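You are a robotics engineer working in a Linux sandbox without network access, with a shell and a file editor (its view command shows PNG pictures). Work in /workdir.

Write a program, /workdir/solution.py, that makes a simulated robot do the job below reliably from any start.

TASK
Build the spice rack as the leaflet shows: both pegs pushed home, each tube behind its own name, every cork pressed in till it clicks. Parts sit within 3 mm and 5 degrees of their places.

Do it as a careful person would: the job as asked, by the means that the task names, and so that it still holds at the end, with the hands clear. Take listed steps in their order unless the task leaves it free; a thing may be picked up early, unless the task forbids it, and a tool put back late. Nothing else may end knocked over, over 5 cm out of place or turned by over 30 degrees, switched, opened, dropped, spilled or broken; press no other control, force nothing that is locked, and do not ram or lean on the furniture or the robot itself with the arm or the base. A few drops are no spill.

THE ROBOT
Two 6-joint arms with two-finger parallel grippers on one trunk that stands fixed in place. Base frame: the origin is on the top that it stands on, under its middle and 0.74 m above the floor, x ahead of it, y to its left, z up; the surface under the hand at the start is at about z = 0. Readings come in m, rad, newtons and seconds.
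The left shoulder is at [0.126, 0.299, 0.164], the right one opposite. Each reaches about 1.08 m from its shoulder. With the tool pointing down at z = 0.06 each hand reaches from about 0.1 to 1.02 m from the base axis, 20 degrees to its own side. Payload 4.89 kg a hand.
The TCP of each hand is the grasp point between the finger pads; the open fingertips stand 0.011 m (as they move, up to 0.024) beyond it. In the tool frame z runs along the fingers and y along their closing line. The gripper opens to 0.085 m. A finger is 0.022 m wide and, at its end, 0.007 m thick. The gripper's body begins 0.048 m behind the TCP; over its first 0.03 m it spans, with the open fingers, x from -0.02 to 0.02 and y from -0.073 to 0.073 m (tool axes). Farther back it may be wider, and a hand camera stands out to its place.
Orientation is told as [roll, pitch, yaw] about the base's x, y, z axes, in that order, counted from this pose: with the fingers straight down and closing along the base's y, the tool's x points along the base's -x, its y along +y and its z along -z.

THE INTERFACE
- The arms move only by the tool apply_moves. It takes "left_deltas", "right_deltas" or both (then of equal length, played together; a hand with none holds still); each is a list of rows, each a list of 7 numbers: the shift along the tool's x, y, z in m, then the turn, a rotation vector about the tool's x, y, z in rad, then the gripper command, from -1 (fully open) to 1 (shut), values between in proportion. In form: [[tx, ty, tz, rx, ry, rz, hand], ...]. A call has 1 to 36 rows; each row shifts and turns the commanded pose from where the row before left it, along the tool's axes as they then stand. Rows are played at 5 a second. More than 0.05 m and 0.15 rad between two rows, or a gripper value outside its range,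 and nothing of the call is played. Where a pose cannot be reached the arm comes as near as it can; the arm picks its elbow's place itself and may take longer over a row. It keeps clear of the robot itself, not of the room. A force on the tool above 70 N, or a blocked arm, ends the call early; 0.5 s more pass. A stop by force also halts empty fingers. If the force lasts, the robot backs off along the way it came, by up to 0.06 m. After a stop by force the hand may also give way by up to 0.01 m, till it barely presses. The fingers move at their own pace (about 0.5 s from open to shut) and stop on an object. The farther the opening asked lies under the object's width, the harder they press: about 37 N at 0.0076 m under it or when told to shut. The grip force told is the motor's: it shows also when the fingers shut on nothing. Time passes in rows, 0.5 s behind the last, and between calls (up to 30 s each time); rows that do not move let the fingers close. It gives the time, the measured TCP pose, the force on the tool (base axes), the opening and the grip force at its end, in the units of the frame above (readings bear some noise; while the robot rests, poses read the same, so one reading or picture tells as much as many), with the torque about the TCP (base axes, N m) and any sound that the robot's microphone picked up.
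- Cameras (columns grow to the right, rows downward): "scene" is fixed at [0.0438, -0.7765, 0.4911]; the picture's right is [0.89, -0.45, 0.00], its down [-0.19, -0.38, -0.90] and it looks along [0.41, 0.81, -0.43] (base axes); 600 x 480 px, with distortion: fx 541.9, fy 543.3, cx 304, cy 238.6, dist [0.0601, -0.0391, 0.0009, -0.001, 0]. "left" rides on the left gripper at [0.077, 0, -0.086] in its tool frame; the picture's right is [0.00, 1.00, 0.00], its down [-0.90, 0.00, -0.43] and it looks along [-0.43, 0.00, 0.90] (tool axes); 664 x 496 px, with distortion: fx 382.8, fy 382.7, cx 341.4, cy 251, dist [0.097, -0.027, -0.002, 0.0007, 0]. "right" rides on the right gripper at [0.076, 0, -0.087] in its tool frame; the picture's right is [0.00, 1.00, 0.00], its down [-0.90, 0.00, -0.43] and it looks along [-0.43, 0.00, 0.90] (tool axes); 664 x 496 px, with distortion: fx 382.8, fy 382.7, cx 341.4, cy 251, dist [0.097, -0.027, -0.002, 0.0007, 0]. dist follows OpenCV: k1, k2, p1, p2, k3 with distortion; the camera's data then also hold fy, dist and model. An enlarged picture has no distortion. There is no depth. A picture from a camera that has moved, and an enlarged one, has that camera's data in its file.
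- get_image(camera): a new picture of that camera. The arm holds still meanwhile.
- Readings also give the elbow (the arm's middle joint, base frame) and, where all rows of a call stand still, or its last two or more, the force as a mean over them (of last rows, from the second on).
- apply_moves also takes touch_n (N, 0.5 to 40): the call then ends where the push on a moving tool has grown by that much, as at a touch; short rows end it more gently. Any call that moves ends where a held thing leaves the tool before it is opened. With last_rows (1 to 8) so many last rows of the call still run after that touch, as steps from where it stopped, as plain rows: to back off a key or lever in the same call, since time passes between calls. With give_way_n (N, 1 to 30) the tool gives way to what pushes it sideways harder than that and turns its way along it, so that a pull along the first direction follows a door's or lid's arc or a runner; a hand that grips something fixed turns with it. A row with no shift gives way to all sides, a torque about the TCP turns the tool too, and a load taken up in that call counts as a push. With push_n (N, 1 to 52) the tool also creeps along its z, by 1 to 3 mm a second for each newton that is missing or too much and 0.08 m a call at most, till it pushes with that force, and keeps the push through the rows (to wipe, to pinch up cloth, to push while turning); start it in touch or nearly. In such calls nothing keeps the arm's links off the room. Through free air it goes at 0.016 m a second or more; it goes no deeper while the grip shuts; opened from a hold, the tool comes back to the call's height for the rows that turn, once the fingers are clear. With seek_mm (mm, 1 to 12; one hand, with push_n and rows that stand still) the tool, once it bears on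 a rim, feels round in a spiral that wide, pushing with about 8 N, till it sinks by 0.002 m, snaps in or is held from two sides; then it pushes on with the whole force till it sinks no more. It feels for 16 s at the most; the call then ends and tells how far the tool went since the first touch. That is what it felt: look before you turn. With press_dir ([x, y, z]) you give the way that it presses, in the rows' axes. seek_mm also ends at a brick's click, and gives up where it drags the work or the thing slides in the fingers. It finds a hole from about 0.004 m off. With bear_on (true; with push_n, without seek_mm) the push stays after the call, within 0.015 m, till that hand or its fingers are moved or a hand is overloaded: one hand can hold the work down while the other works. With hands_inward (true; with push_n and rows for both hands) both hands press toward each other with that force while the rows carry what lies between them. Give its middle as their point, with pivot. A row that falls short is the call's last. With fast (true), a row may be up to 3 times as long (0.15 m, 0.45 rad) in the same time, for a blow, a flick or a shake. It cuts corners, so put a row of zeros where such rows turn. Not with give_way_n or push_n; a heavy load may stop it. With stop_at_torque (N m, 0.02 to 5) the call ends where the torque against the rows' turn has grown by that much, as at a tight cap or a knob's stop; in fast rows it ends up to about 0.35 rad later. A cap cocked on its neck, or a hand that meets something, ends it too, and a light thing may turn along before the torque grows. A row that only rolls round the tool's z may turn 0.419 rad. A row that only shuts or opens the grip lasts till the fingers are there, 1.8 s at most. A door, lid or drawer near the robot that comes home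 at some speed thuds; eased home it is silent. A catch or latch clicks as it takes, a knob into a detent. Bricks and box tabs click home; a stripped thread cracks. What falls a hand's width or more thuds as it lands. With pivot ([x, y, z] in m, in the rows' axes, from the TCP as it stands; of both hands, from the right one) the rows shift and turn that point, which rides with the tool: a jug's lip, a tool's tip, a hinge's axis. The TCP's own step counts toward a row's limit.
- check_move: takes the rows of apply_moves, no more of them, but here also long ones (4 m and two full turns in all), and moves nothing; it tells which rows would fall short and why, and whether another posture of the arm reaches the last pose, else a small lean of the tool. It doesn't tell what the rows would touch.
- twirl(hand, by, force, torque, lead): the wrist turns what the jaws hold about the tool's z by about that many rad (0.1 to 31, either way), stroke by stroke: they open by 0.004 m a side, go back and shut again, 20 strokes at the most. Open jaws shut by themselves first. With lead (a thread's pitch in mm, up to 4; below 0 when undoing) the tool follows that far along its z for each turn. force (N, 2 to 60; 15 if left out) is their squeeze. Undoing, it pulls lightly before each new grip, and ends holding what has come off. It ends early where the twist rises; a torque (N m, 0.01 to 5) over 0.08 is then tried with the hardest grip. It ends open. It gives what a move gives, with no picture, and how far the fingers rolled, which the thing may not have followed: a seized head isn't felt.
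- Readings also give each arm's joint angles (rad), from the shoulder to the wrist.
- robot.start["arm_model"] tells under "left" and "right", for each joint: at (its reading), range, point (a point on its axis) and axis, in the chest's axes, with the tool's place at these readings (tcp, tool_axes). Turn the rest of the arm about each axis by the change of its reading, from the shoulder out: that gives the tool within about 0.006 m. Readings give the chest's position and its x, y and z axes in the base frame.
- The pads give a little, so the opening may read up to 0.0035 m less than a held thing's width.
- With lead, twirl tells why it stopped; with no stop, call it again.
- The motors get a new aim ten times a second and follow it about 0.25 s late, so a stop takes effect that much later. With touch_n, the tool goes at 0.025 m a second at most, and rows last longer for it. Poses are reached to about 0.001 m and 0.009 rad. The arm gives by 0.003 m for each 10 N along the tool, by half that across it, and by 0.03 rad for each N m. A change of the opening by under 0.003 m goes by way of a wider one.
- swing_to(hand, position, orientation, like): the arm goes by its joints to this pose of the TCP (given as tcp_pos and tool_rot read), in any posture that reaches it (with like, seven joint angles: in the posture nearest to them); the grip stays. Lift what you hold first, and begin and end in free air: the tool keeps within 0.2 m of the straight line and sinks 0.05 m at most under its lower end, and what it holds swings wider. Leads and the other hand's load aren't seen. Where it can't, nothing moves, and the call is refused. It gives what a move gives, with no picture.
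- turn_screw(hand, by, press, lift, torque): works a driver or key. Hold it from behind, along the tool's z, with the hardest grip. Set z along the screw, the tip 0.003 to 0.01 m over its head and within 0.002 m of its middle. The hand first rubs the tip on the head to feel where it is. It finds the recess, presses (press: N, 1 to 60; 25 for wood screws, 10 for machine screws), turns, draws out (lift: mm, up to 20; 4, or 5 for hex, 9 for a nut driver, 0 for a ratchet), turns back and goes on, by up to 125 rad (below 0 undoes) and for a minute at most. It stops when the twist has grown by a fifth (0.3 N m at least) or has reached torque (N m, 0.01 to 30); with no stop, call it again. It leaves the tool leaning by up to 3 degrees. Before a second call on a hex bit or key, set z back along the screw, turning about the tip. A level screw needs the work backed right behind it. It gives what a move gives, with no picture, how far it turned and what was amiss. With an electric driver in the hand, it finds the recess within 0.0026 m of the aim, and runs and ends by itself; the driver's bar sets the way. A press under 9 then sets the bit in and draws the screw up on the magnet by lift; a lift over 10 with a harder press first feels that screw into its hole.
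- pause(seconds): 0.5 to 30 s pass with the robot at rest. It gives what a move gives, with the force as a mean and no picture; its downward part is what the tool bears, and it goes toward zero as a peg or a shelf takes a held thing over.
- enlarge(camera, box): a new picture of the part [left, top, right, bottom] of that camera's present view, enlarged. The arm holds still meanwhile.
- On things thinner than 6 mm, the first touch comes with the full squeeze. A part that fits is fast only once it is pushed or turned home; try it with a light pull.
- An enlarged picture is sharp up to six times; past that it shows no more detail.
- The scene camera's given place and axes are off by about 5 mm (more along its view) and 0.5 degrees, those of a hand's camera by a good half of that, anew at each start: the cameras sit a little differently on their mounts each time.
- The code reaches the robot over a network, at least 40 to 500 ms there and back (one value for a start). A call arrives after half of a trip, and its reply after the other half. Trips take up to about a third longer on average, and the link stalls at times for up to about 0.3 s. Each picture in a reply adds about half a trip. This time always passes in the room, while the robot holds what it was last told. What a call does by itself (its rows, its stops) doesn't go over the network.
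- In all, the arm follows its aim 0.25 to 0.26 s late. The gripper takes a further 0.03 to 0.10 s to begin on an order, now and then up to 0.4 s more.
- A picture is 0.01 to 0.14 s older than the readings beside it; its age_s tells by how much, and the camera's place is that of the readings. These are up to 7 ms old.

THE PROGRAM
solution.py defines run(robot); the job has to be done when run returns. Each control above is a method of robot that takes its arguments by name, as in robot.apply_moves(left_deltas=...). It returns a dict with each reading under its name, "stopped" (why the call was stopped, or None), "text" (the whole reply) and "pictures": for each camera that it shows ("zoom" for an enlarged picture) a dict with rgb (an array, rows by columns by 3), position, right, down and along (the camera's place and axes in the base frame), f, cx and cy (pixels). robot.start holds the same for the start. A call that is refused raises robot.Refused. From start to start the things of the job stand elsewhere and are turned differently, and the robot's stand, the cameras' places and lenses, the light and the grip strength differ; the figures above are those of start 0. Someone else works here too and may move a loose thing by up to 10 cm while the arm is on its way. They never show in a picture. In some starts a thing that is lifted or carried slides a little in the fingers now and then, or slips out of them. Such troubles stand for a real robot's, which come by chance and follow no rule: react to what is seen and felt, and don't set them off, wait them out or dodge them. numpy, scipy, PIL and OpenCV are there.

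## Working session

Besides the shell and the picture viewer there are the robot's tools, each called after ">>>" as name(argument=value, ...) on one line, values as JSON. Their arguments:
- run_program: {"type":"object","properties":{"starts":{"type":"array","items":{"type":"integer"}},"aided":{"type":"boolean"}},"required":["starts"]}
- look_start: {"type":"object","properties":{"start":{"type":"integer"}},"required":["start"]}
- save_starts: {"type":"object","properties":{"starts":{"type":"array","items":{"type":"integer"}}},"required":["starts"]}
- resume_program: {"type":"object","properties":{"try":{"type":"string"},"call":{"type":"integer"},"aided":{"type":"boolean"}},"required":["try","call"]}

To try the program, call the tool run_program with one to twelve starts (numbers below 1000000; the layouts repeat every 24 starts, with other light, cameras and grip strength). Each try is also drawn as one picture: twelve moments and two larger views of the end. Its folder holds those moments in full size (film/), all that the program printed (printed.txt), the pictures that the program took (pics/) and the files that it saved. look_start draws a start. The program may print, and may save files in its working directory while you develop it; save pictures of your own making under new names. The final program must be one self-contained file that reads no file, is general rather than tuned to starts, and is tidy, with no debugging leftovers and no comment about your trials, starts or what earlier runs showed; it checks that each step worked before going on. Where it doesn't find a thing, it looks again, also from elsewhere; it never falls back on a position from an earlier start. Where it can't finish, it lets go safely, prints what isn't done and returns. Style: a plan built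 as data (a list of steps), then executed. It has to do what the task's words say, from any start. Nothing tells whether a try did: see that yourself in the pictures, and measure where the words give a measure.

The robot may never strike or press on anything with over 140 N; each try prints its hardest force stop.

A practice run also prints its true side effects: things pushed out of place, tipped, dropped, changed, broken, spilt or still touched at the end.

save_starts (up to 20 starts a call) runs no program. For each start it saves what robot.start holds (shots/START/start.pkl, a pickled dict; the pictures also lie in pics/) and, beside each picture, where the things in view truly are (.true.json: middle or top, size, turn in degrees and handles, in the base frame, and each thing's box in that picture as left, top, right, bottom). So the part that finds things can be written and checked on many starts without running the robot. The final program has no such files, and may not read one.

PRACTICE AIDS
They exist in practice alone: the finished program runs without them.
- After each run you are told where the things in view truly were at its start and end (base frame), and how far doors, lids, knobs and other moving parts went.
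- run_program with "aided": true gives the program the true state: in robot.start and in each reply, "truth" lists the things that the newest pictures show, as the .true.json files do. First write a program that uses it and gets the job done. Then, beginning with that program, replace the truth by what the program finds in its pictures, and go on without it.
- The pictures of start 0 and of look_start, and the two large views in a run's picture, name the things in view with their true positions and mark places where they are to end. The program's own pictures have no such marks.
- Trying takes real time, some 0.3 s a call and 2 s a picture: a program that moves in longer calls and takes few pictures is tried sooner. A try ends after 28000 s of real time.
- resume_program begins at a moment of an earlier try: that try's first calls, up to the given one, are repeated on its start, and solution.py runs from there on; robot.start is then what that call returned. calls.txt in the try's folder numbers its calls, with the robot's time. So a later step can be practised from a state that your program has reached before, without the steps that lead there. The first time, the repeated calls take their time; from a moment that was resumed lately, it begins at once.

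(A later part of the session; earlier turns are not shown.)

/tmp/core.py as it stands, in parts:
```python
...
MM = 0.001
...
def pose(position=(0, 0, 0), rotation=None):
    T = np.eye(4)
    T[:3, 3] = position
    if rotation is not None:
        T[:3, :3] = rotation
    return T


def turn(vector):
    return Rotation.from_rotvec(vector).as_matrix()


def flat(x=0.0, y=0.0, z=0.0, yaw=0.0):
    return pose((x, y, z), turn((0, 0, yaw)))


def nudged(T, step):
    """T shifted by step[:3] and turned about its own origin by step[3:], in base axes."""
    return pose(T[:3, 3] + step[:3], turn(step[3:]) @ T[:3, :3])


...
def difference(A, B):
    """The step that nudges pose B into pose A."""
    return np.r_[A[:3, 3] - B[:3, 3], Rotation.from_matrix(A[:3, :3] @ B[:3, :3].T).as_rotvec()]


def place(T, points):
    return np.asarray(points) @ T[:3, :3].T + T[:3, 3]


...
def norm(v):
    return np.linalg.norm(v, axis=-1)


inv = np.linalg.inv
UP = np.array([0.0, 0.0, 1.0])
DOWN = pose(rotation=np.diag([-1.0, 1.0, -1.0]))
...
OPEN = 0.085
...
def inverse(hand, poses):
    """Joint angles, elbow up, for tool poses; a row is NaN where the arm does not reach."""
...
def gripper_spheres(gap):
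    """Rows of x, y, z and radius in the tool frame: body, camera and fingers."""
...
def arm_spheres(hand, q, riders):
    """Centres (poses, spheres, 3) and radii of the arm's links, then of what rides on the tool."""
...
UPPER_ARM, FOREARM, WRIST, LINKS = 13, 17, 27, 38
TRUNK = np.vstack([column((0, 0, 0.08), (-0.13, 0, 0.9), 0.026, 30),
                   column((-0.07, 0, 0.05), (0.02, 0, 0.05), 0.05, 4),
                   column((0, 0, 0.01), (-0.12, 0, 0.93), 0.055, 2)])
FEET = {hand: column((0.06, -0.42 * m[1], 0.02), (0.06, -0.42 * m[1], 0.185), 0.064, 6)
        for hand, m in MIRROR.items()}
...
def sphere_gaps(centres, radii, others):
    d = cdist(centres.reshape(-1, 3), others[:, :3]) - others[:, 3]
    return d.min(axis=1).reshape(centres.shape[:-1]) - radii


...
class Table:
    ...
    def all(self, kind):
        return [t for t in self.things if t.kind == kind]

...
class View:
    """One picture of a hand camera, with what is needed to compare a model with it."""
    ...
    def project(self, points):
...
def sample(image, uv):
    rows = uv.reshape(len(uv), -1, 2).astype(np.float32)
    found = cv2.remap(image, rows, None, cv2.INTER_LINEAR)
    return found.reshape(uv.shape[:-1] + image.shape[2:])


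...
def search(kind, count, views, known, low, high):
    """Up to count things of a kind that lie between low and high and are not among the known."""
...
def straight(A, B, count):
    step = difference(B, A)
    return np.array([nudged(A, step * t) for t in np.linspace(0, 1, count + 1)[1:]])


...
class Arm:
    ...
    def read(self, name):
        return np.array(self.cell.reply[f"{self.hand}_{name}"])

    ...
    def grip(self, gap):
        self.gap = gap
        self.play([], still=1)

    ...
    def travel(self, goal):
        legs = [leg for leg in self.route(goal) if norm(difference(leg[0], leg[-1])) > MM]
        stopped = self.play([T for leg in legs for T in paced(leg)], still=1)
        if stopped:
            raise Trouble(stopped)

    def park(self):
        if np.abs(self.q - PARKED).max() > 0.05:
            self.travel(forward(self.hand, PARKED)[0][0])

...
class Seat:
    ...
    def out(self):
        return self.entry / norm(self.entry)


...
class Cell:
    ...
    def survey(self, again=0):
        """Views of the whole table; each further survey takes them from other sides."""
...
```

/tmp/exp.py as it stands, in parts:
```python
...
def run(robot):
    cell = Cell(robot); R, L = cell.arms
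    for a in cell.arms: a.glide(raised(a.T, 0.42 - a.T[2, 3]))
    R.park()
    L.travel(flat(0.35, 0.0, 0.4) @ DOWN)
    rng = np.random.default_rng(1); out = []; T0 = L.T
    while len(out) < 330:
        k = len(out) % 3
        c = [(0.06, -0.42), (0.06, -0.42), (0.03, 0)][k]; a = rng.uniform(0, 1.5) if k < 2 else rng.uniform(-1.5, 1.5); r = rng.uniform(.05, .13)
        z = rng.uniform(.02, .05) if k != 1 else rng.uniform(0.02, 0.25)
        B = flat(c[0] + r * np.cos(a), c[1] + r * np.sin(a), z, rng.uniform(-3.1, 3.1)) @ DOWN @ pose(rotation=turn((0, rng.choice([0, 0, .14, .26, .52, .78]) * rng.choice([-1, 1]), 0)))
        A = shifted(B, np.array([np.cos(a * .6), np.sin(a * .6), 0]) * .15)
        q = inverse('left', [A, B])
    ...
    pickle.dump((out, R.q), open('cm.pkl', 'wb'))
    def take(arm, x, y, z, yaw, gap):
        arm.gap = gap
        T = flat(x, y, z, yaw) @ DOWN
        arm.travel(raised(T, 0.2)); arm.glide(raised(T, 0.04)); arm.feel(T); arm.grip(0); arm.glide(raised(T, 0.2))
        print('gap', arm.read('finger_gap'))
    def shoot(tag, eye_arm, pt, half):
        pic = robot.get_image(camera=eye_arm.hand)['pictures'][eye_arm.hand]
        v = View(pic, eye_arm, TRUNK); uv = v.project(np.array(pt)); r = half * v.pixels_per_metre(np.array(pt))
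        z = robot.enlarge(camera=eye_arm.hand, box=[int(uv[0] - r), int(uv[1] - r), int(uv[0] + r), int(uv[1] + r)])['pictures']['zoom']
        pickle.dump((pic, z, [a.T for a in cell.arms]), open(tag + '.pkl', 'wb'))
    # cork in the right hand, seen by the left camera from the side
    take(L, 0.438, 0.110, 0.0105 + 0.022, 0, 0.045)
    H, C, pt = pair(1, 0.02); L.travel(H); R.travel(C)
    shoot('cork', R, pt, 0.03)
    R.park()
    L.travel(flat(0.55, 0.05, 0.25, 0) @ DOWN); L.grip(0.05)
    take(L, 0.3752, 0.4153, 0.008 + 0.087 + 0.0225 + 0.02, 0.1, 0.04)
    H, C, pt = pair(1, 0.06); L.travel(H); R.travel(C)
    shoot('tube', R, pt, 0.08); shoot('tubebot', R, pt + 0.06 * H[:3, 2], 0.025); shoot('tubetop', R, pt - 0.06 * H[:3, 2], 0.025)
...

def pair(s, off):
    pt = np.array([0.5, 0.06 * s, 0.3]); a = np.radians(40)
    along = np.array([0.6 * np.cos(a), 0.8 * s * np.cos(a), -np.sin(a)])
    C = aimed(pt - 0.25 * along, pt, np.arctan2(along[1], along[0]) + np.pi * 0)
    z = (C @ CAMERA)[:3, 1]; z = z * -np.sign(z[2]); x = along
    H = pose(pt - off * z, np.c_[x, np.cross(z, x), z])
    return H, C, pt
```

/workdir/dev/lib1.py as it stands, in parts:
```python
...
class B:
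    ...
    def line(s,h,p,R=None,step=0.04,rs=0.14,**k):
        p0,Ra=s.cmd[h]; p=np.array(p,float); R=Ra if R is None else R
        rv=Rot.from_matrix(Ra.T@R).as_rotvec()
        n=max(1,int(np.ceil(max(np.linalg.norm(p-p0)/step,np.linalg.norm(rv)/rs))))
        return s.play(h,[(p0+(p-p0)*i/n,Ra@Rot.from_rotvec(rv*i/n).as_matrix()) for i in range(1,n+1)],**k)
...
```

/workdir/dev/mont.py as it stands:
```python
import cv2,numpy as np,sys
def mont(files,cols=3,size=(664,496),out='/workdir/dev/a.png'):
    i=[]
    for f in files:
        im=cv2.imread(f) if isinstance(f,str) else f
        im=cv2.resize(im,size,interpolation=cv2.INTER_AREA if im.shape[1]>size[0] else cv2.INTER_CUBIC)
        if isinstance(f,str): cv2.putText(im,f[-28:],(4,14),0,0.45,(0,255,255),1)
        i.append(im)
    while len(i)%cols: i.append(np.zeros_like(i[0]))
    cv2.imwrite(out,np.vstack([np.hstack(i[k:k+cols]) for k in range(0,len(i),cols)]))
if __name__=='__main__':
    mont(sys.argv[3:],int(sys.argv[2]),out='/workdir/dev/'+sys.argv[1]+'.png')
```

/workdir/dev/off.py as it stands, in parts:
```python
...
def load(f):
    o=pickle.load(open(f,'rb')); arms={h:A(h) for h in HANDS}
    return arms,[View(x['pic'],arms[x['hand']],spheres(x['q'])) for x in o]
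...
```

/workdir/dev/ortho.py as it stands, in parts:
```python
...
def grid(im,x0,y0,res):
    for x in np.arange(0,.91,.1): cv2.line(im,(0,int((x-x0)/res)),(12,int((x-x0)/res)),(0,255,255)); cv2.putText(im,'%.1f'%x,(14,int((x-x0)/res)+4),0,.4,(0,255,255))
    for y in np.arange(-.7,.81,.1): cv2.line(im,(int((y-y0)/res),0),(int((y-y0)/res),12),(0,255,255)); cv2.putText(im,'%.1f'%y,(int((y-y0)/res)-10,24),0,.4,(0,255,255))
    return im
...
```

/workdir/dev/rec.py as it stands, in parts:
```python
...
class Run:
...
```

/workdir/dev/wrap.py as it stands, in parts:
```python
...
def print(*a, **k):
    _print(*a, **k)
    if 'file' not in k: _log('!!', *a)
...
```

View /workdir/dev/a.png

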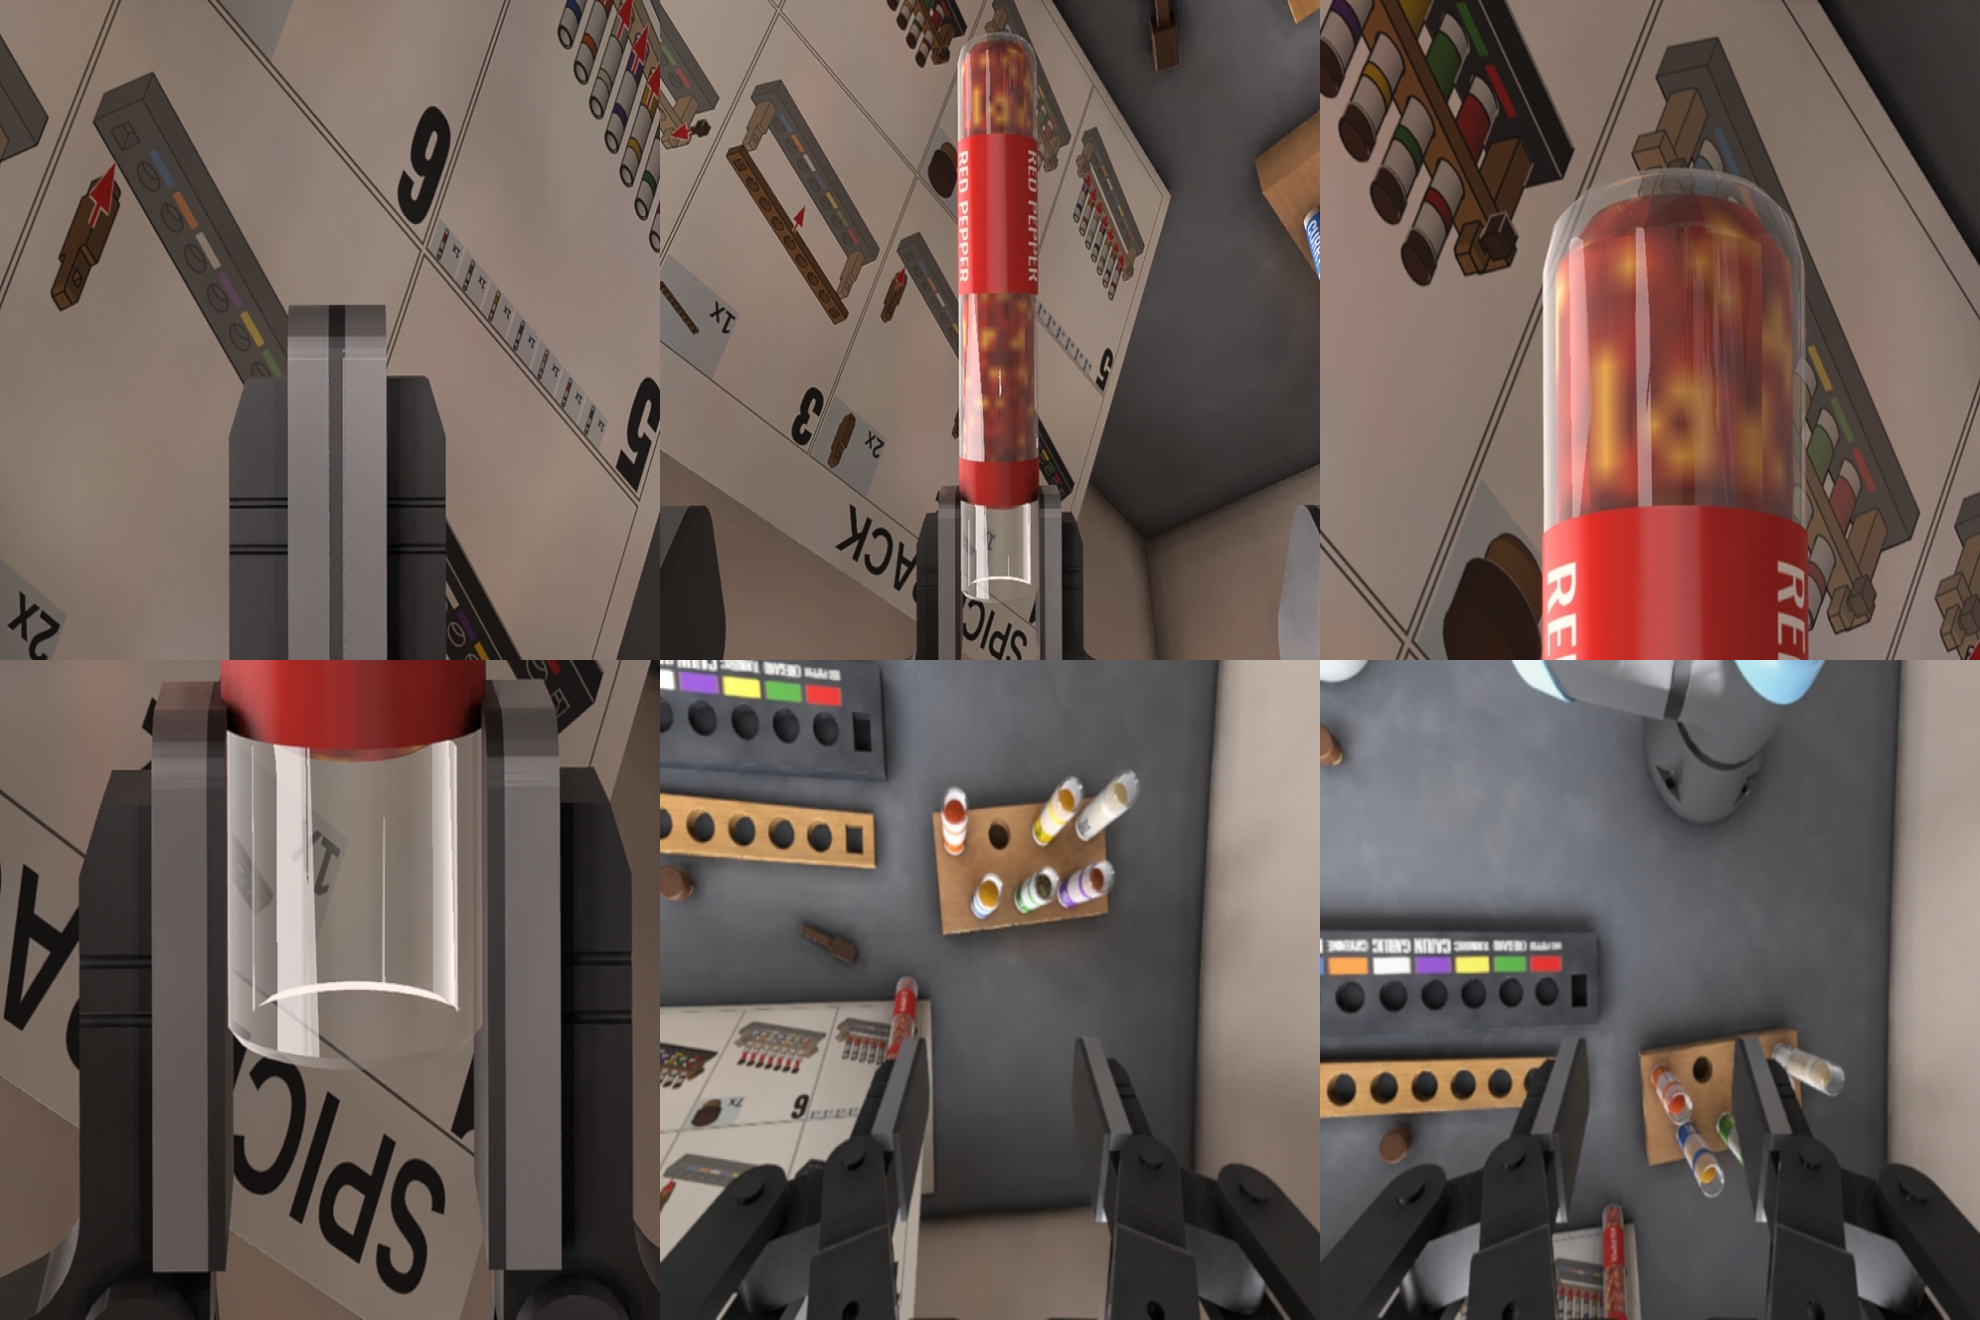

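```bash
cd /workdir; cat > /tmp/v3.py <<'E'
import sys; sys.path.insert(0,'/workdir/dev')
from rec import *
import re
o,rq=pickle.load(open('runs/021_start0/cm.pkl','rb'))
oc,orad=arm_spheres('right',rq,gripper_spheres(OPEN)); other=np.c_[oc[0],orad]
def cl(T,g):
    q=inverse('left',T); c,r=arm_spheres('left',q,gripper_spheres((1-g)/2*OPEN)); c=c[0]
    def d(S,i0=0):
        D=cdist(c[i0:],S[:,:3])-r[i0:,None]-S[:,3]; i,j=np.unravel_index(D.argmin(),D.shape); return (round(D.min()*1000),int(i+i0),int(j))
    own=np.c_[c,r][:UPPER_ARM]
    return dict(trunk=d(TRUNK),other=d(other),ofoot=d(FEET['right']),own=d(own,WRIST)),q[0]
bad=[]
for a,b,g,t in o:
    P=[a]+list(straight(a,b,30))
    m=re.search(r'\(row (\d+): ([^;]*);',t)
    if m and int(m[1])>4:
        k=int(m[1])-4
        c,q=cl(P[k],g); M=dict(trunk=5,other=24,ofoot=24,own=28); key=min(c,key=lambda k:c[k][0]-M[k]); bad.append((c[key][0]-M[key],key,g,c,m[2][19:],P[k][:3,3].round(3),P[k][:3,2].round(2),P[k][:3,0].round(2)))
print(len(bad),len(o))
for r in sorted(bad,key=lambda r:-r[0])[:45]: print(r[0],r[1],r[2],r[3][r[1]],r[3]['other'],*r[4:])
print(np.percentile([b[0] for b in bad if b[1]=='ofoot'],[0,10,50,90,100]),np.percentile([b[0] for b in bad if b[1]=='trunk'],[0,10,50,90,100]))
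E
python3 /tmp/v3.py
```

```text
234 330
56 own -1 (84, 31, 5) (333, 16, 77) (1 is at the shoulder) [0.23 0.03 0.02] [ 0.32 -0.38 -0.87] [ 0.56 -0.67  0.5 ]
48 own 0.4 (76, 31, 4) (438, 43, 0) (1 is at the shoulder) [0.13 0.15 0.04] [ 0.  0. -1.] [ 0.65 -0.76  0.  ]
22 ofoot 0.4 (46, 44, 2) (66, 44, 0) the robot's body [ 0.11 -0.28  0.02] [ 0.36 -0.34 -0.87] [-0.63  0.6  -0.5 ]
19 ofoot 0.4 (43, 44, 2) (78, 44, 0) the robot's body [ 0.18 -0.35  0.03] [-0.07 -0.25 -0.97] [ 0.26  0.93 -0.26]
17 ofoot -1 (41, 45, 2) (76, 44, 0) the robot's body [ 0.16 -0.27  0.04] [ 0.14 -0.03 -0.99] [-0.96  0.25 -0.14]
17 ofoot 0.4 (41, 44, 2) (82, 44, 0) the robot's body [ 0.2  -0.31  0.03] [ 0.  0. -1.] [-0.34  0.94  0.  ]
17 ofoot 0.4 (41, 44, 2) (62, 43, 0) the robot's body [ 0.15 -0.28  0.03] [ 0.  0. -1.] [-0.99  0.11  0.  ]
16 ofoot -1 (40, 59, 1) (82, 44, 0) the robot's body [ 0.18 -0.3   0.02] [ 0.06 -0.13 -0.99] [-0.4   0.91 -0.14]
15 ofoot 0.4 (39, 64, 0) (89, 41, 0) the robot's body [ 0.17 -0.35  0.04] [-0.49  0.11 -0.87] [ 0.85 -0.19 -0.5 ]
15 ofoot 0.4 (39, 62, 2) (87, 62, 0) the robot's body [ 0.21 -0.37  0.02] [-0.02 -0.26 -0.97] [-0.07 -0.96  0.26]
15 ofoot 0.4 (39, 59, 1) (94, 44, 0) the robot's body [ 0.19 -0.41  0.03] [-0.28 -0.41 -0.87] [ 0.48  0.72 -0.5 ]
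15 ofoot 0.4 (39, 62, 3) (78, 62, 0) the robot's body [ 0.2  -0.36  0.04] [-0.02 -0.14 -0.99] [-0.11 -0.98  0.14]
15 ofoot 0.4 (39, 44, 2) (90, 43, 0) the robot's body [ 0.17 -0.31  0.04] [-0.53  0.46 -0.71] [-0.54  0.46  0.7 ]
15 ofoot -1 (39, 79, 1) (86, 62, 0) the robot's body [ 0.2  -0.33  0.02] [ 0.  0. -1.] [ 0.08 -1.    0.  ]
14 ofoot 0.4 (38, 62, 3) (86, 62, 0) the robot's body [ 0.23 -0.4   0.04] [ 0.  0. -1.] [ 0.13 -0.99  0.  ]
14 ofoot -1 (38, 77, 2) (82, 62, 0) the robot's body [ 0.16 -0.28  0.03] [-0.22  0.13 -0.97] [ 0.84 -0.47 -0.26]
14 ofoot -1 (38, 77, 2) (70, 62, 0) the robot's body [ 0.14 -0.27  0.04] [ 0.14 -0.01 -0.99] [ 0.99 -0.08  0.14]
13 ofoot 0.4 (37, 62, 4) (66, 62, 0) the robot's body [ 0.12 -0.29  0.08] [-0.25 -0.04 -0.97] [ 0.95  0.16 -0.26]
13 ofoot -1 (37, 46, 1) (85, 41, 0) the robot's body [ 0.17 -0.37  0.04] [-0.33 -0.37 -0.87] [ 0.57  0.65 -0.5 ]
12 ofoot 0.4 (36, 54, 0) (56, 43, 0) the robot's body [ 0.1  -0.3   0.04] [-0.45 -0.54 -0.71] [-0.45 -0.55  0.7 ]
12 ofoot -1 (36, 46, 0) (109, 59, 0) the robot's body [ 0.18 -0.36  0.03] [-0.31 -0.63 -0.71] [ 0.32  0.64 -0.7 ]
12 ofoot -1 (36, 45, 1) (87, 44, 0) the robot's body [ 0.21 -0.33  0.03] [ 0.5  -0.5  -0.71] [-0.5  0.5 -0.7]
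11 ofoot -1 (35, 77, 2) (56, 41, 0) the robot's body [ 0.11 -0.29  0.04] [-0.23 -0.11 -0.97] [ 0.87  0.42 -0.26]
11 ofoot -1 (35, 64, 1) (86, 41, 0) the robot's body [ 0.17 -0.36  0.05] [-0.5  -0.03 -0.87] [ 0.87  0.05 -0.5 ]
11 ofoot 0.4 (35, 43, 3) (71, 62, 0) the robot's body [ 0.19 -0.32  0.04] [ 0.    0.14 -0.99] [-0.01 -0.99 -0.14]
11 ofoot -1 (35, 77, 1) (88, 41, 0) the robot's body [ 0.21 -0.36  0.03] [ 0.  0. -1.] [ 0.85 -0.53  0.  ]
11 ofoot -1 (35, 63, 2) (81, 62, 0) the robot's body [ 0.19 -0.3   0.03] [ 0.  0. -1.] [ 0.75 -0.66  0.  ]
10 ofoot 0.4 (34, 44, 3) (82, 44, 0) the robot's body [ 0.24 -0.41  0.05] [ 0.26 -0.43 -0.87] [-0.45  0.74 -0.5 ]
10 ofoot -1 (34, 77, 1) (77, 41, 0) the robot's body [ 0.2  -0.35  0.03] [ 0.  0. -1.] [ 0.93 -0.38  0.  ]
9 ofoot -1 (33, 77, 2) (63, 41, 0) the robot's body [ 0.12 -0.29  0.04] [-0.25 -0.07 -0.97] [ 0.93  0.27 -0.26]
8 ofoot 0.4 (32, 62, 3) (43, 41, 0) the robot's body [ 0.11 -0.28  0.04] [ 0.  0. -1.] [0.9  0.43 0.  ]
8 ofoot 0.4 (32, 64, 0) (108, 41, 0) the robot's body [ 0.16 -0.34  0.03] [-0.7   0.08 -0.71] [ 0.71 -0.08 -0.7 ]
7 trunk -1 (12, 16, 12) (66, 37, 0) the robot's body [ 0.24 -0.41  0.03] [ 0.36 -0.35 -0.87] [-0.62  0.61 -0.5 ]
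7 ofoot 0.4 (31, 44, 2) (79, 44, 0) the robot's body [ 0.21 -0.35  0.03] [ 0.  0. -1.] [-0.44  0.9   0.  ]
7 ofoot -1 (31, 61, 2) (79, 43, 0) the robot's body [ 0.22 -0.41  0.04] [ 0.  0. -1.] [-0.51  0.86  0.  ]
7 ofoot 0.4 (31, 62, 2) (81, 62, 0) the robot's body [ 0.22 -0.4   0.03] [-0.01 -0.14 -0.99] [-0.1  -0.98  0.14]
7 ofoot 0.4 (31, 41, 4) (48, 41, 0) the robot's body [ 0.13 -0.31  0.06] [-0.13 -0.04 -0.99] [ 0.95  0.27 -0.14]
6 ofoot 0.4 (30, 59, 5) (48, 45, 0) the other arm [ 0.13 -0.31  0.19] [ 0.48 -0.51 -0.71] [-0.49  0.51 -0.7 ]
6 ofoot -1 (30, 41, 4) (63, 44, 0) the robot's body [ 0.17 -0.33  0.04] [ 0.  0. -1.] [0.16 0.99 0.  ]
5 ofoot 0.4 (29, 44, 3) (75, 44, 0) the robot's body [ 0.21 -0.36  0.04] [ 0.  0. -1.] [-0.35  0.94  0.  ]
5 ofoot 0.4 (29, 44, 3) (67, 43, 0) the robot's body [ 0.17 -0.31  0.04] [ 0.  0. -1.] [-0.91  0.42  0.  ]
4 ofoot 0.4 (28, 62, 3) (75, 62, 0) the robot's body [ 0.21 -0.4   0.05] [ 0.  0. -1.] [ 0.69 -0.72  0.  ]
4 ofoot 0.4 (28, 44, 3) (68, 44, 0) the robot's body [ 0.18 -0.31  0.04] [ 0.  0. -1.] [-0.84  0.54  0.  ]
4 ofoot 0.4 (28, 44, 2) (77, 44, 0) the robot's body [ 0.2  -0.35  0.03] [ 0.  0. -1.] [-0.6  0.8  0. ]
4 ofoot -1 (28, 62, 2) (46, 37, 0) the robot's body [ 0.2  -0.3   0.04] [ 0.69 -0.15 -0.71] [ 0.69 -0.15  0.7 ]
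[-45.  -30.  -10.5  12.   22. ] [-46.  -34.  -21.   -6.7   7. ]
```

```bash
cd /workdir; cat > /tmp/v4.py <<'E'
import sys; sys.path.insert(0,'/workdir/dev')
from rec import *
import re
from scipy.optimize import least_squares as lsq
o,rq=pickle.load(open('runs/021_start0/cm.pkl','rb'))
B=[]
for a,b,g,t in o:
    P=[a]+list(straight(a,b,30))
    m=re.search(r'\(row (\d+): ([^;]*);',t)
    if m and int(m[1])>5 and 'body' in m[2] and b[1,3]<-0.2:
        k=int(m[1])-4; T=nudged(P[k],difference(P[k-1],P[k])/2)
        c,r=arm_spheres('left',inverse('left',T),gripper_spheres(0.04))
        if sphere_gaps(c,r,TRUNK).min()>0.02: B.append((T,g))
print(len(B))
Ts=np.array([b[0] for b in B]); G=np.array([b[1] for b in B])
import matplotlib; matplotlib.use('Agg'); import matplotlib.pyplot as plt
fig,ax=plt.subplots(2,3,figsize=(18,11)); ax=ax.ravel()
# foot centre in tool frame
for i,z0 in enumerate((0.05,0.09)):
    L=np.array([place(inv(T),(0.06,-0.42,z0)) for T in Ts]); low=Ts[:,2,3]<0.06; up=Ts[:,2,2]<-0.98
    s=ax[i].scatter(L[low,0],L[low,1],c=L[low,2],cmap='jet'); ax[i].scatter(L[low&(G>0),0],L[low&(G>0),1],c='k',s=4); ax[i].set_aspect(1); plt.colorbar(s); ax[i].grid()
d=Ts[:,:2,3]-(0.06,-0.42)
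L=np.array([place(inv(T),(0.06,-0.42,0.07)) for T in Ts])
s=ax[2].scatter(L[up&low,0],L[up&low,1],c=np.arctan2(d[up&low,1],d[up&low,0]),cmap='jet'); ax[2].set_aspect(1); plt.colorbar(s); ax[2].grid()
s=ax[3].scatter(L[up,0],L[up,1],c=Ts[up,2,3],cmap='jet'); ax[3].set_aspect(1); plt.colorbar(s); ax[3].grid()
plt.savefig('dev/a.png',dpi=80); pickle.dump(B,open('/tmp/B.pkl','wb'))
E
python3 /tmp/v4.py
```

```text
74Traceback (most recent call last):
  File "/tmp/v4.py", line 16, in <module>
    import matplotlib; matplotlib.use('Agg'); import matplotlib.pyplot as plt
    ^^^^^^^^^^^^^^^^^
ModuleNotFoundError: No module named 'matplotlib'
```

```bash
cd /workdir; sed -i '/^import matplotlib/,$d' /tmp/v4.py; cat >> /tmp/v4.py <<'E'
pickle.dump(B,open('/tmp/B.pkl','wb'))
d=Ts[:,:2,3]-(0.06,-0.42)
L=np.array([place(inv(T),(0.06,-0.42,0.07)) for T in Ts]); up=Ts[:,2,2]<-0.985
for i in np.argsort(np.arctan2(L[:,1],L[:,0])):
    if up[i]: print(f'az {np.degrees(np.arctan2(L[i,1],L[i,0])):5.0f} dist {norm(L[i,:2])*1e3:4.0f} z {Ts[i,2,3]*1e3:4.0f} dir {np.degrees(np.arctan2(d[i,1],d[i,0])):3.0f} g {G[i]} tz {Ts[i,2,2]:.2f}')
# fit: foot capsule vs hand spheres
def model(x,Ts):
    z0,z1=x[0],x[1]; out=[]
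    for k in range(len(x[2:])//4):
        cx,cy,cz,r=x[2+4*k:6+4*k]
        for s in (1,-1):
            p=Ts[:,:3,:3]@[cx,s*cy,cz]+Ts[:,:3,3]-(0.06,-0.42,0)
            out.append(np.hypot(np.hypot(p[:,0],p[:,1]),p[:,2]-np.clip(p[:,2],z0,z1))-r)
    return np.min(out,axis=0)
rng=np.random.default_rng(0)
for n in (2,3,4):
    best=None
    for _ in range(60):
        x0=np.r_[0.05,0.1,np.c_[rng.uniform(-.02,.05,n),rng.uniform(0,.04,n),rng.uniform(-.12,0,n),rng.uniform(.1,.14,n)].ravel()]
        r=lsq(lambda x:np.r_[model(x,Ts),0.01*(x-x0)],x0,loss='soft_l1',f_scale=0.002)
        if best is None or r.cost<best.cost: best=r
    print(n,best.x[:2]*1e3,best.x[2:].reshape(-1,4)*1e3,np.percentile(model(best.x,Ts)*1e3,[0,10,50,90,100]))
E
python3 /tmp/v4.py
```

```text
74
az  -140 dist  138 z   52 dir  40 g -1.0 tz -1.00
az  -138 dist  145 z   38 dir  39 g -1.0 tz -1.00
az  -117 dist  147 z   83 dir  61 g -1.0 tz -1.00
az  -114 dist  174 z   22 dir  46 g -1.0 tz -0.99
az  -108 dist  174 z   26 dir  38 g 0.4 tz -1.00
az  -104 dist  147 z   65 dir  13 g -1.0 tz -1.00
az  -104 dist  146 z   48 dir  15 g 0.4 tz -0.99
az  -103 dist  153 z   44 dir  20 g -1.0 tz -1.00
az  -102 dist  163 z   46 dir  56 g 0.4 tz -1.00
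az   -91 dist  165 z   35 dir  21 g 0.4 tz -1.00
az   -87 dist  167 z   29 dir  23 g 0.4 tz -1.00
az   -86 dist  148 z   48 dir  27 g 0.4 tz -0.99
az   -79 dist  156 z   49 dir  38 g 0.4 tz -1.00
az   -78 dist  162 z   27 dir  25 g 0.4 tz -1.00
az   -74 dist  162 z   42 dir  42 g 0.4 tz -1.00
az   -72 dist  178 z   36 dir  56 g -1.0 tz -0.99
az   -70 dist  161 z   41 dir  45 g 0.4 tz -1.00
az   -65 dist  141 z   52 dir  38 g 0.4 tz -1.00
az   -64 dist  170 z   29 dir  57 g 0.4 tz -1.00
az   -63 dist  159 z   38 dir  45 g -1.0 tz -1.00
az    49 dist  158 z   20 dir  16 g 0.4 tz -0.99
az    54 dist  163 z   39 dir  37 g 0.4 tz -0.99
az    59 dist  161 z   36 dir  24 g 0.4 tz -0.99
az    62 dist  148 z   59 dir  27 g -1.0 tz -1.00
az    63 dist  172 z   22 dir  32 g -1.0 tz -1.00
az    73 dist  162 z   25 dir   9 g 0.4 tz -0.99
az    82 dist  149 z   50 dir  78 g 0.4 tz -0.99
az    92 dist  174 z   36 dir   6 g 0.4 tz -1.00
az    92 dist  159 z   68 dir  52 g 0.4 tz -0.99
az    96 dist  175 z   26 dir  43 g -1.0 tz -1.00
az   101 dist  156 z   65 dir  46 g 0.4 tz -1.00
az   110 dist  150 z   46 dir  38 g -1.0 tz -1.00
az   111 dist  174 z   38 dir  63 g -1.0 tz -0.99
az   113 dist  155 z   41 dir  17 g -1.0 tz -0.99
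az   114 dist  151 z   47 dir  18 g 0.4 tz -1.00
az   119 dist  152 z   24 dir  41 g -1.0 tz -1.00
az   122 dist  153 z   49 dir  63 g 0.4 tz -1.00
az   125 dist  162 z   27 dir  23 g -1.0 tz -1.00
az   131 dist  156 z   28 dir  26 g -1.0 tz -1.00
az   135 dist  149 z   38 dir  70 g 0.4 tz -1.00
az   139 dist  137 z   61 dir  57 g 0.4 tz -0.99
2 [72.81 52.26] [[ -3.9   44.3   -2.27 111.42]
 [  5.97  27.49 -83.17 152.25]] [-13.63  -8.46  -0.01   8.22  16.85]
3 [50.   40.89] [[  32.37   56.2  -109.07  139.66]
 [  -2.02   42.97  -49.29  130.88]
 [   6.09   -4.23  -19.4   138.02]] [-11.45  -7.41   0.1    8.11  19.99]
4 [66.16 53.06] [[  28.69   45.98 -104.04  139.11]
 [  -6.87   56.76  -56.14  116.09]
 [  31.78   17.88   -5.53  106.9 ]
 [  -5.36   47.7    -0.33  108.28]] [-11.45  -8.72  -0.11   4.64  10.24]
```

```bash
cd /workdir; cat > /tmp/v5.py <<'E'
import sys; sys.path.insert(0,'/workdir/dev')
from rec import *
r=Run('018_start1')
for s in r.states:
    if s[1] in ('cork 2','cork 3'): print(s[1],[(T[:2,3]*1e3).round() for k,T,n,b in s[3] if k=='cork' and not b])
p,z,Ts=pickle.load(open('runs/021_start0/tube.pkl','rb'))
class A: mount=np.zeros(6)
z=dict(z,fy=z['f'],dist=[0]*5); v=View(z,A,TRUNK); H=Ts[1]
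T=H@pose((0,0,0.1295-0.008))@pose(rotation=turn((0,np.pi,0)))
img=z['rgb'].astype(float); c=v.project(place(T,[(0,0,0.065)]))[0]; print(c)
red=(img[:,:,0]-img[:,:,1]>90)&(img[:,:,0]>120)
col=red[:,int(c[0])+3:int(c[0])+9].all(axis=1).astype(int); print(np.nonzero(np.diff(col))[0])
eye=place(inv(T),v.eye); u=eye[:2]/norm(eye[:2])
for zz in (0,2,4,20,22,24,58,59,60,97.5,107.5,130): print(zz,v.project(place(T,[(u[0]*.0123,u[1]*.0123,zz*MM),(0,0,zz*MM),(-u[0]*.012,-u[1]*.012,zz*MM)])).round(1).tolist())
cv2.imwrite('dev/a.png',cv2.resize(z['rgb'][10:470,280:400,::-1],None,fx=4,fy=4,interpolation=cv2.INTER_CUBIC))
E
python3 /tmp/v5.py; grep -n "pick cork" runs/018_start1/log.txt | head -12
```

```text
cork 2 [array([ 188., -219.]), array([ 264., -238.]), array([  99., -244.]), array([ 114., -319.]), array([495., -63.]), array([ 538., -179.])]
cork 3 [array([ 188., -219.]), array([ 263., -238.]), array([  99., -244.]), array([ 114., -319.]), array([ 500., -230.])]
[334.55 265.06]
[101 219 350 365 367 379]
0 [[333.8, 51.1], [333.8, 60.7], [333.8, 69.3]]
2 [[333.8, 57.7], [333.8, 67.0], [333.9, 75.3]]
4 [[333.8, 64.3], [333.8, 73.3], [333.9, 81.3]]
20 [[334.0, 117.1], [334.0, 123.5], [334.1, 129.2]]
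22 [[334.0, 123.7], [334.1, 129.8], [334.1, 135.2]]
24 [[334.1, 130.3], [334.1, 136.1], [334.1, 141.2]]
58 [[334.5, 242.8], [334.5, 243.0], [334.5, 243.2]]
59 [[334.5, 246.1], [334.5, 246.2], [334.5, 246.2]]
60 [[334.5, 249.4], [334.5, 249.3], [334.5, 249.3]]
97.5 [[334.9, 373.7], [334.9, 367.5], [334.9, 362.0]]
107.5 [[335.1, 406.9], [335.0, 399.1], [335.0, 392.1]]
130 [[335.3, 481.6], [335.3, 470.1], [335.3, 460.0]]
481:pick cork  at [ 312.7 -136.2   12.2] left cost 0.2 lean 0 call 432
482:   fit pick cork v[77] s=0.74 d=[0.4 1.1 0.  0.  0.  0. ]
500:pick cork  at [ 538.2 -179.1   12.2] left cost 0.3 lean 0 call 450
501:   fit pick cork v[80] s=0.75 d=[-0.9  2.  -0.   0.   0.   0. ]
510:pick cork  at [494.  -63.5  12.2] right cost 0.2 lean 0 call 464
511:   fit pick cork v[84] s=0.77 d=[ 0.8 -0.1 -0.   0.   0.   0. ]
529:pick cork  at [ 499.8 -230.2   12.2] right cost 0.2 lean 0 call 482
530:   fit pick cork v[87] s=0.78 d=[1.1 0.4 0.  0.  0.  0. ]
555:pick cork  at [ 263.4 -238.1   12.2] right cost 0.3 lean 0 call 506
556:   fit pick cork v[91] s=0.80 d=[ 1.2  0.4 -0.   0.   0.   0. ]
581:pick cork  at [ 188.1 -219.1   12.2] left cost 0.7 lean 0 call 530
582:   fit pick cork v[95] s=0.76 d=[ 0.2  1.2 -0.   0.   0.   0. ]
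```

```bash
cd /workdir; cat > /tmp/v6.py <<'E'
import sys; sys.path.insert(0,'/workdir/dev')
from rec import *
class A: mount=np.zeros(6)
ims=[]
for tag in ('tube','tubebot','tubetop'):
    p,z,Ts=pickle.load(open(f'runs/021_start0/{tag}.pkl','rb'))
    z=dict(z,fy=z['f'],dist=[0]*5); v=View(z,A,TRUNK); H=Ts[1]
    T=H@pose((0,0,0.1295))@pose(rotation=turn((0,np.pi,0)))
    eye=place(inv(T),v.eye); u=np.r_[eye[:2]/norm(eye[:2]),0]; w=np.cross(UP,u)
    # orthographic resample in the plane through the axis
    zs=np.arange(-4,134,0.1); xs=np.arange(-16,16,0.1)
    P=zs[:,None,None]*UP+xs[None,:,None]*w
    im=sample(v.rgb,v.project(place(T,P*MM)))[:,:,::-1].astype(np.uint8).copy()
    for k in range(0,131,10): cv2.line(im,(0,int((k+4)*10)),(25,int((k+4)*10)),(0,255,0),1); cv2.putText(im,str(k),(0,int((k+4)*10)-3),0,0.45,(0,255,0))
    ims.append(im)
    prof=sample(v.rgb,v.project(place(T,(zs[:,None,None]*UP+u*12.3+np.linspace(-1,1,5)[None,:,None]*w)*MM))).mean(axis=1)
    s=norm(gaussian_filter1d(prof,2,axis=0,order=1)); pk=[(round(zs[i],1),round(s[i])) for i in range(1,len(s)-1) if s[i]>s[i-1] and s[i]>=s[i+1] and s[i]>4]; print(tag,pk)
    for zz in (3,6,10,25,40,100,115,125):
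        prof=sample(v.rgb,v.project(place(T,(np.linspace(zz-.5,zz+.5,5)[None,:,None]*UP+xs[:,None,None]*w)*MM))).mean(axis=1)
        s=norm(gaussian_filter1d(prof,1.5,axis=0,order=1)); print('  ',zz,[(round(float(xs[i]),1),round(s[i])) for i in range(1,len(s)-1) if s[i]>s[i-1] and s[i]>=s[i+1] and s[i]>2.5 and abs(xs[i])>9])
cv2.imwrite('dev/a.png',np.hstack(ims))
E
python3 /tmp/v6.py | sed 's/np.float64//g'
```

```text
tube [((-2.8), 7), ((-0.2), 10), ((0.4), 6), ((1.6), 5), ((22.8), 6), ((59.3), 9), ((68.1), 4), ((77.0), 5), ((97.8), 5), ((108.5), 14), ((114.0), 5), ((123.8), 35), ((124.5), 35), ((129.1), 6), ((129.8), 6), ((131.7), 11)]
   3 [(-15.1, 16), (-14.2, 10), (-13.5, 3), (-12.6, 3), (-12.0, 4), (-9.9, 5), (-9.2, 4), (9.3, 5), (10.2, 11), (10.9, 29), (13.9, 18), (15.2, 3)]
   6 [(-14.2, 15), (-13.5, 5), (-12.7, 5), (-12.0, 3), (-11.1, 3), (-10.5, 3), (-9.8, 3), (9.2, 12), (9.9, 12), (10.4, 12), (11.2, 38), (12.0, 8)]
   10 [(-15.6, 9), (-14.9, 8), (-14.2, 13), (-13.5, 9), (-12.9, 5), (-12.1, 3), (-10.1, 5), (9.5, 15), (10.0, 8), (10.4, 12), (11.0, 32), (12.7, 8), (14.1, 8)]
   25 [(-15.5, 5), (-14.5, 6), (-13.8, 7), (-13.2, 5), (-12.2, 4), (-11.5, 19), (10.1, 3), (11.3, 29)]
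   40 [(-14.4, 19), (-13.9, 10), (-13.2, 10), (-12.1, 4), (-11.5, 10), (9.4, 9), (11.0, 22), (12.1, 4), (13.6, 4), (14.5, 3)]
   100 [(-14.7, 9), (-14.1, 3), (9.7, 3), (10.9, 15)]
   115 [(-14.6, 8), (-14.2, 11), (-13.7, 3), (-11.8, 35), (-10.8, 10), (-9.5, 14), (9.6, 6), (10.4, 39), (12.3, 16)]
   125 [(-14.7, 12), (-13.7, 4), (-11.8, 35), (-10.9, 11), (-9.5, 14), (9.6, 6), (10.4, 43), (12.3, 19)]
tubebot [((-2.9), 10), ((-1.4), 4), ((-0.2), 13), ((0.4), 7), ((1.6), 6), ((4.0), 5), ((4.8), 4), ((22.9), 12), ((33.5), 43)]
   3 [(-15.2, 16), (-14.2, 17), (-13.8, 4), (-13.3, 3), (-12.9, 4), (-12.2, 3), (-10.2, 7), (-9.2, 4), (9.3, 8), (10.2, 11), (10.7, 37), (13.8, 21), (14.5, 3), (15.1, 3)]
   6 [(-14.3, 20), (-13.9, 5), (-13.6, 3), (-13.0, 7), (-12.1, 3), (-11.0, 3), (-10.2, 5), (-9.1, 3), (9.3, 12), (9.7, 16), (10.4, 10), (10.9, 59), (11.9, 11)]
   10 [(-15.7, 9), (-15.0, 9), (-14.4, 17), (-13.7, 7), (-13.1, 9), (-12.4, 3), (-10.2, 6), (9.3, 19), (9.7, 12), (10.3, 10), (10.9, 50), (12.6, 11), (13.1, 3), (13.5, 3), (14.0, 11)]
   25 [(-15.8, 5), (-14.6, 8), (-14.1, 7), (-13.2, 4), (-11.7, 23), (9.3, 3), (11.0, 40), (14.9, 3)]
   40 []
   100 []
   115 []
   125 []
tubetop [((101.8), 32), ((107.9), 8), ((108.6), 14), ((114.0), 6), ((123.9), 38), ((124.4), 40), ((129.1), 7), ((129.8), 6), ((131.6), 10), ((133.1), 5)]
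   3 []
   6 []
   10 []
   25 []
   40 []
   100 []
   115 [(-14.7, 11), (-14.2, 14), (-13.8, 5), (-13.3, 4), (-11.8, 44), (-11.2, 18), (-10.8, 9), (-9.4, 18), (9.3, 5), (9.9, 5), (10.3, 59), (12.3, 19)]
   125 [(-14.7, 16), (-14.2, 12), (-13.8, 6), (-13.3, 5), (-11.8, 44), (-11.0, 11), (-9.5, 17), (9.4, 5), (9.9, 4), (10.3, 58), (12.3, 21)]
```

View /workdir/dev/a.png

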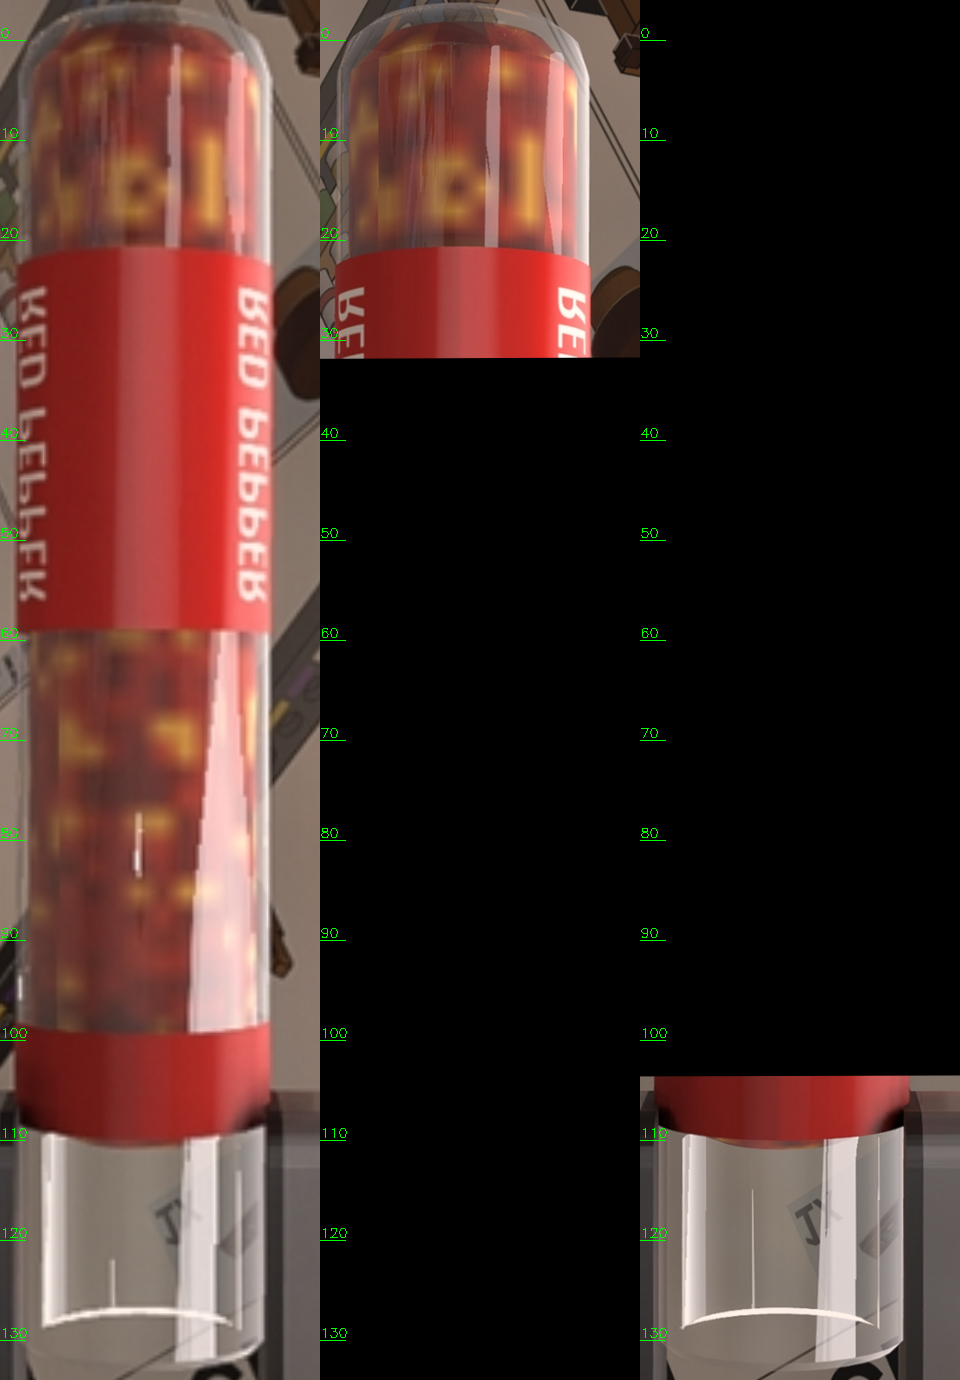

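```bash
cd /workdir; python3 - <<'E'
s=open('/tmp/exp.py').read()
a=s.index("    L.travel(flat(0.35, 0.0, 0.4)"); b=s.index("    def take(arm,")
s=s[:a]+s[b:]
a=s.index("    # cork in the"); b=s.index("def pair")
s=s[:a]+'''    def tilt(x, y, z, a, yaw=0): return flat(x, y, z, yaw) @ DOWN @ pose(rotation=turn((0, a, 0)))
    def drop(T):
        L.travel(T); L.grip(0.06); r = robot.pause(seconds=2); print([l for l in (cell.reply['text'] + r['text']).split('\\n') if 'heard' in l])
    seen = False
    for (x, y), T in (((0.438, 0.110), tilt(0.2, 0.12, 0.2, 0.0)), ((0.531, -0.232), tilt(0.2, 0.25, 0.2, 0.7)), ((0.31, -0.273), tilt(0.25, -0.12, 0.1, 0.8)), ((0.2545, -0.3101), tilt(0.45, -0.35, 0.25, 0.3))):
        take(L, x, y, 0.0105 + 0.022, 0, 0.045)
        if not seen and L.read('finger_gap') > 0.02:
            H, C, pt = pair(1, 0.02); L.travel(H); R.travel(C); shoot('cork', R, pt, 0.025); R.park(); seen = True
        drop(T)
    take(L, 0.3752, 0.4153, 0.008 + 0.087 + 0.0225 + 0.02, 0.1, 0.04); drop(tilt(0.22, 0.3, 0.3, 0.0))
    take(L, 0.3803, 0.3616, 0.008 + 0.087 + 0.0225 + 0.02, 0.1, 0.04); drop(tilt(0.55, -0.33, 0.16, 0.5, 1.5))
    views = cell.survey() + cell.survey(1)
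    pickle.dump([(v.arm.hand, v.lens, v.robot_depth) for v in views], open('views.pkl', 'wb'))

'''+s[b:]
open('/tmp/exp.py','w').write(s)
E
cat /tmp/core.py /tmp/exp.py > solution.py
```

```text
(no output)
```

>>> run_program(starts=[0])

```text
start 0: the program crashed; ended at 100 s after 37 calls; force stops 0; side effects: rack cork4 is still touched; picture: runs/022_start0/film.png
truly, at the start (base frame, m): slate plinth middle [0.29, 0.102, 0.012], turned -89.0 degrees; oak upright middle [0.318, -0.203, 0.051], turned 105.0 degrees; walnut peg middle [0.472, 0.208, 0.008], turned 157.0 degrees; oak upright middle [0.305, -0.389, 0.051], turned -29.0 degrees; walnut peg middle [0.459, -0.06, 0.008], turned -107.0 degrees; oak rail middle [0.38, 0.086, 0.007], turned -91.0 degrees; red pepper tube middle [0.376, 0.415, 0.073], turned -84.0 degrees; oregano tube middle [0.431, 0.447, 0.073], turned -84.0 degrees; turmeric tube middle [0.371, 0.469, 0.073], turned -84.0 degrees; cajun tube middle [0.426, 0.501, 0.073], turned -84.0 degrees; garlic tube middle [0.365, 0.522, 0.073], turned -84.0 degrees; cayenne tube middle [0.381, 0.361, 0.073], turned -84.0 degrees; curry tube middle [0.436, 0.394, 0.073], turned -84.0 degrees; cork stopper middle [0.438, 0.11, 0.013], turned 73.0 degrees; cork stopper middle [0.531, -0.232, 0.013], turned 41.0 degrees; cork stopper middle [0.31, -0.273, 0.013], turned -142.0 degrees
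truly, at the end (base frame, m): slate plinth middle [0.29, 0.102, 0.012], turned -89.0 degrees; oak upright middle [0.318, -0.203, 0.051], turned 105.0 degrees; walnut peg middle [0.472, 0.208, 0.008], turned 157.0 degrees; oak upright middle [0.305, -0.389, 0.051], turned -29.0 degrees; walnut peg middle [0.459, -0.06, 0.008], turned -107.0 degrees; oak rail middle [0.38, 0.086, 0.007], turned -91.0 degrees; red pepper tube middle [0.376, 0.415, 0.073], turned -84.0 degrees; oregano tube middle [0.431, 0.447, 0.073], turned -84.0 degrees; turmeric tube middle [0.371, 0.469, 0.073], turned -84.0 degrees; cajun tube middle [0.426, 0.501, 0.073], turned -84.0 degrees; garlic tube middle [0.365, 0.522, 0.073], turned -84.0 degrees; cayenne tube middle [0.381, 0.361, 0.073], turned -84.0 degrees; curry tube middle [0.436, 0.394, 0.073], turned -84.0 degrees; cork stopper middle [0.179, 0.129, 0.013], turned 69.0 degrees; cork stopper middle [0.17, 0.246, 0.014], turned 78.0 degrees; cork stopper middle [0.344, -0.12, 0.014], turned -90.0 degrees
gap 0.0266
['heard: thudtime_s: 47.2']
gap 0.0267
['heard: thudtime_s: 68.3']
gap 0.0268
[]
gap 0.0268
Traceback (most recent call last):
  File "solution.py", line 1520, in run
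    drop(T)
    ~~~~^^^
  File "solution.py", line 1514, in drop
    L.travel(T); L.grip(0.06); r = robot.pause(seconds=2); print([l for l in (cell.reply['text'] + r['text']).split('\n') if 'heard' in l])
    ~~~~~~~~^^^
  File "solution.py", line 936, in travel
    legs = [leg for leg in self.route(goal) if norm(difference(leg[0], leg[-1])) > MM]
                           ~~~~~~~~~~^^^^^^
  File "solution.py", line 933, in route
    raise Trouble(f"no clear way for the {self.hand} arm")
<run_path>.Trouble: no clear way for the left arm
```

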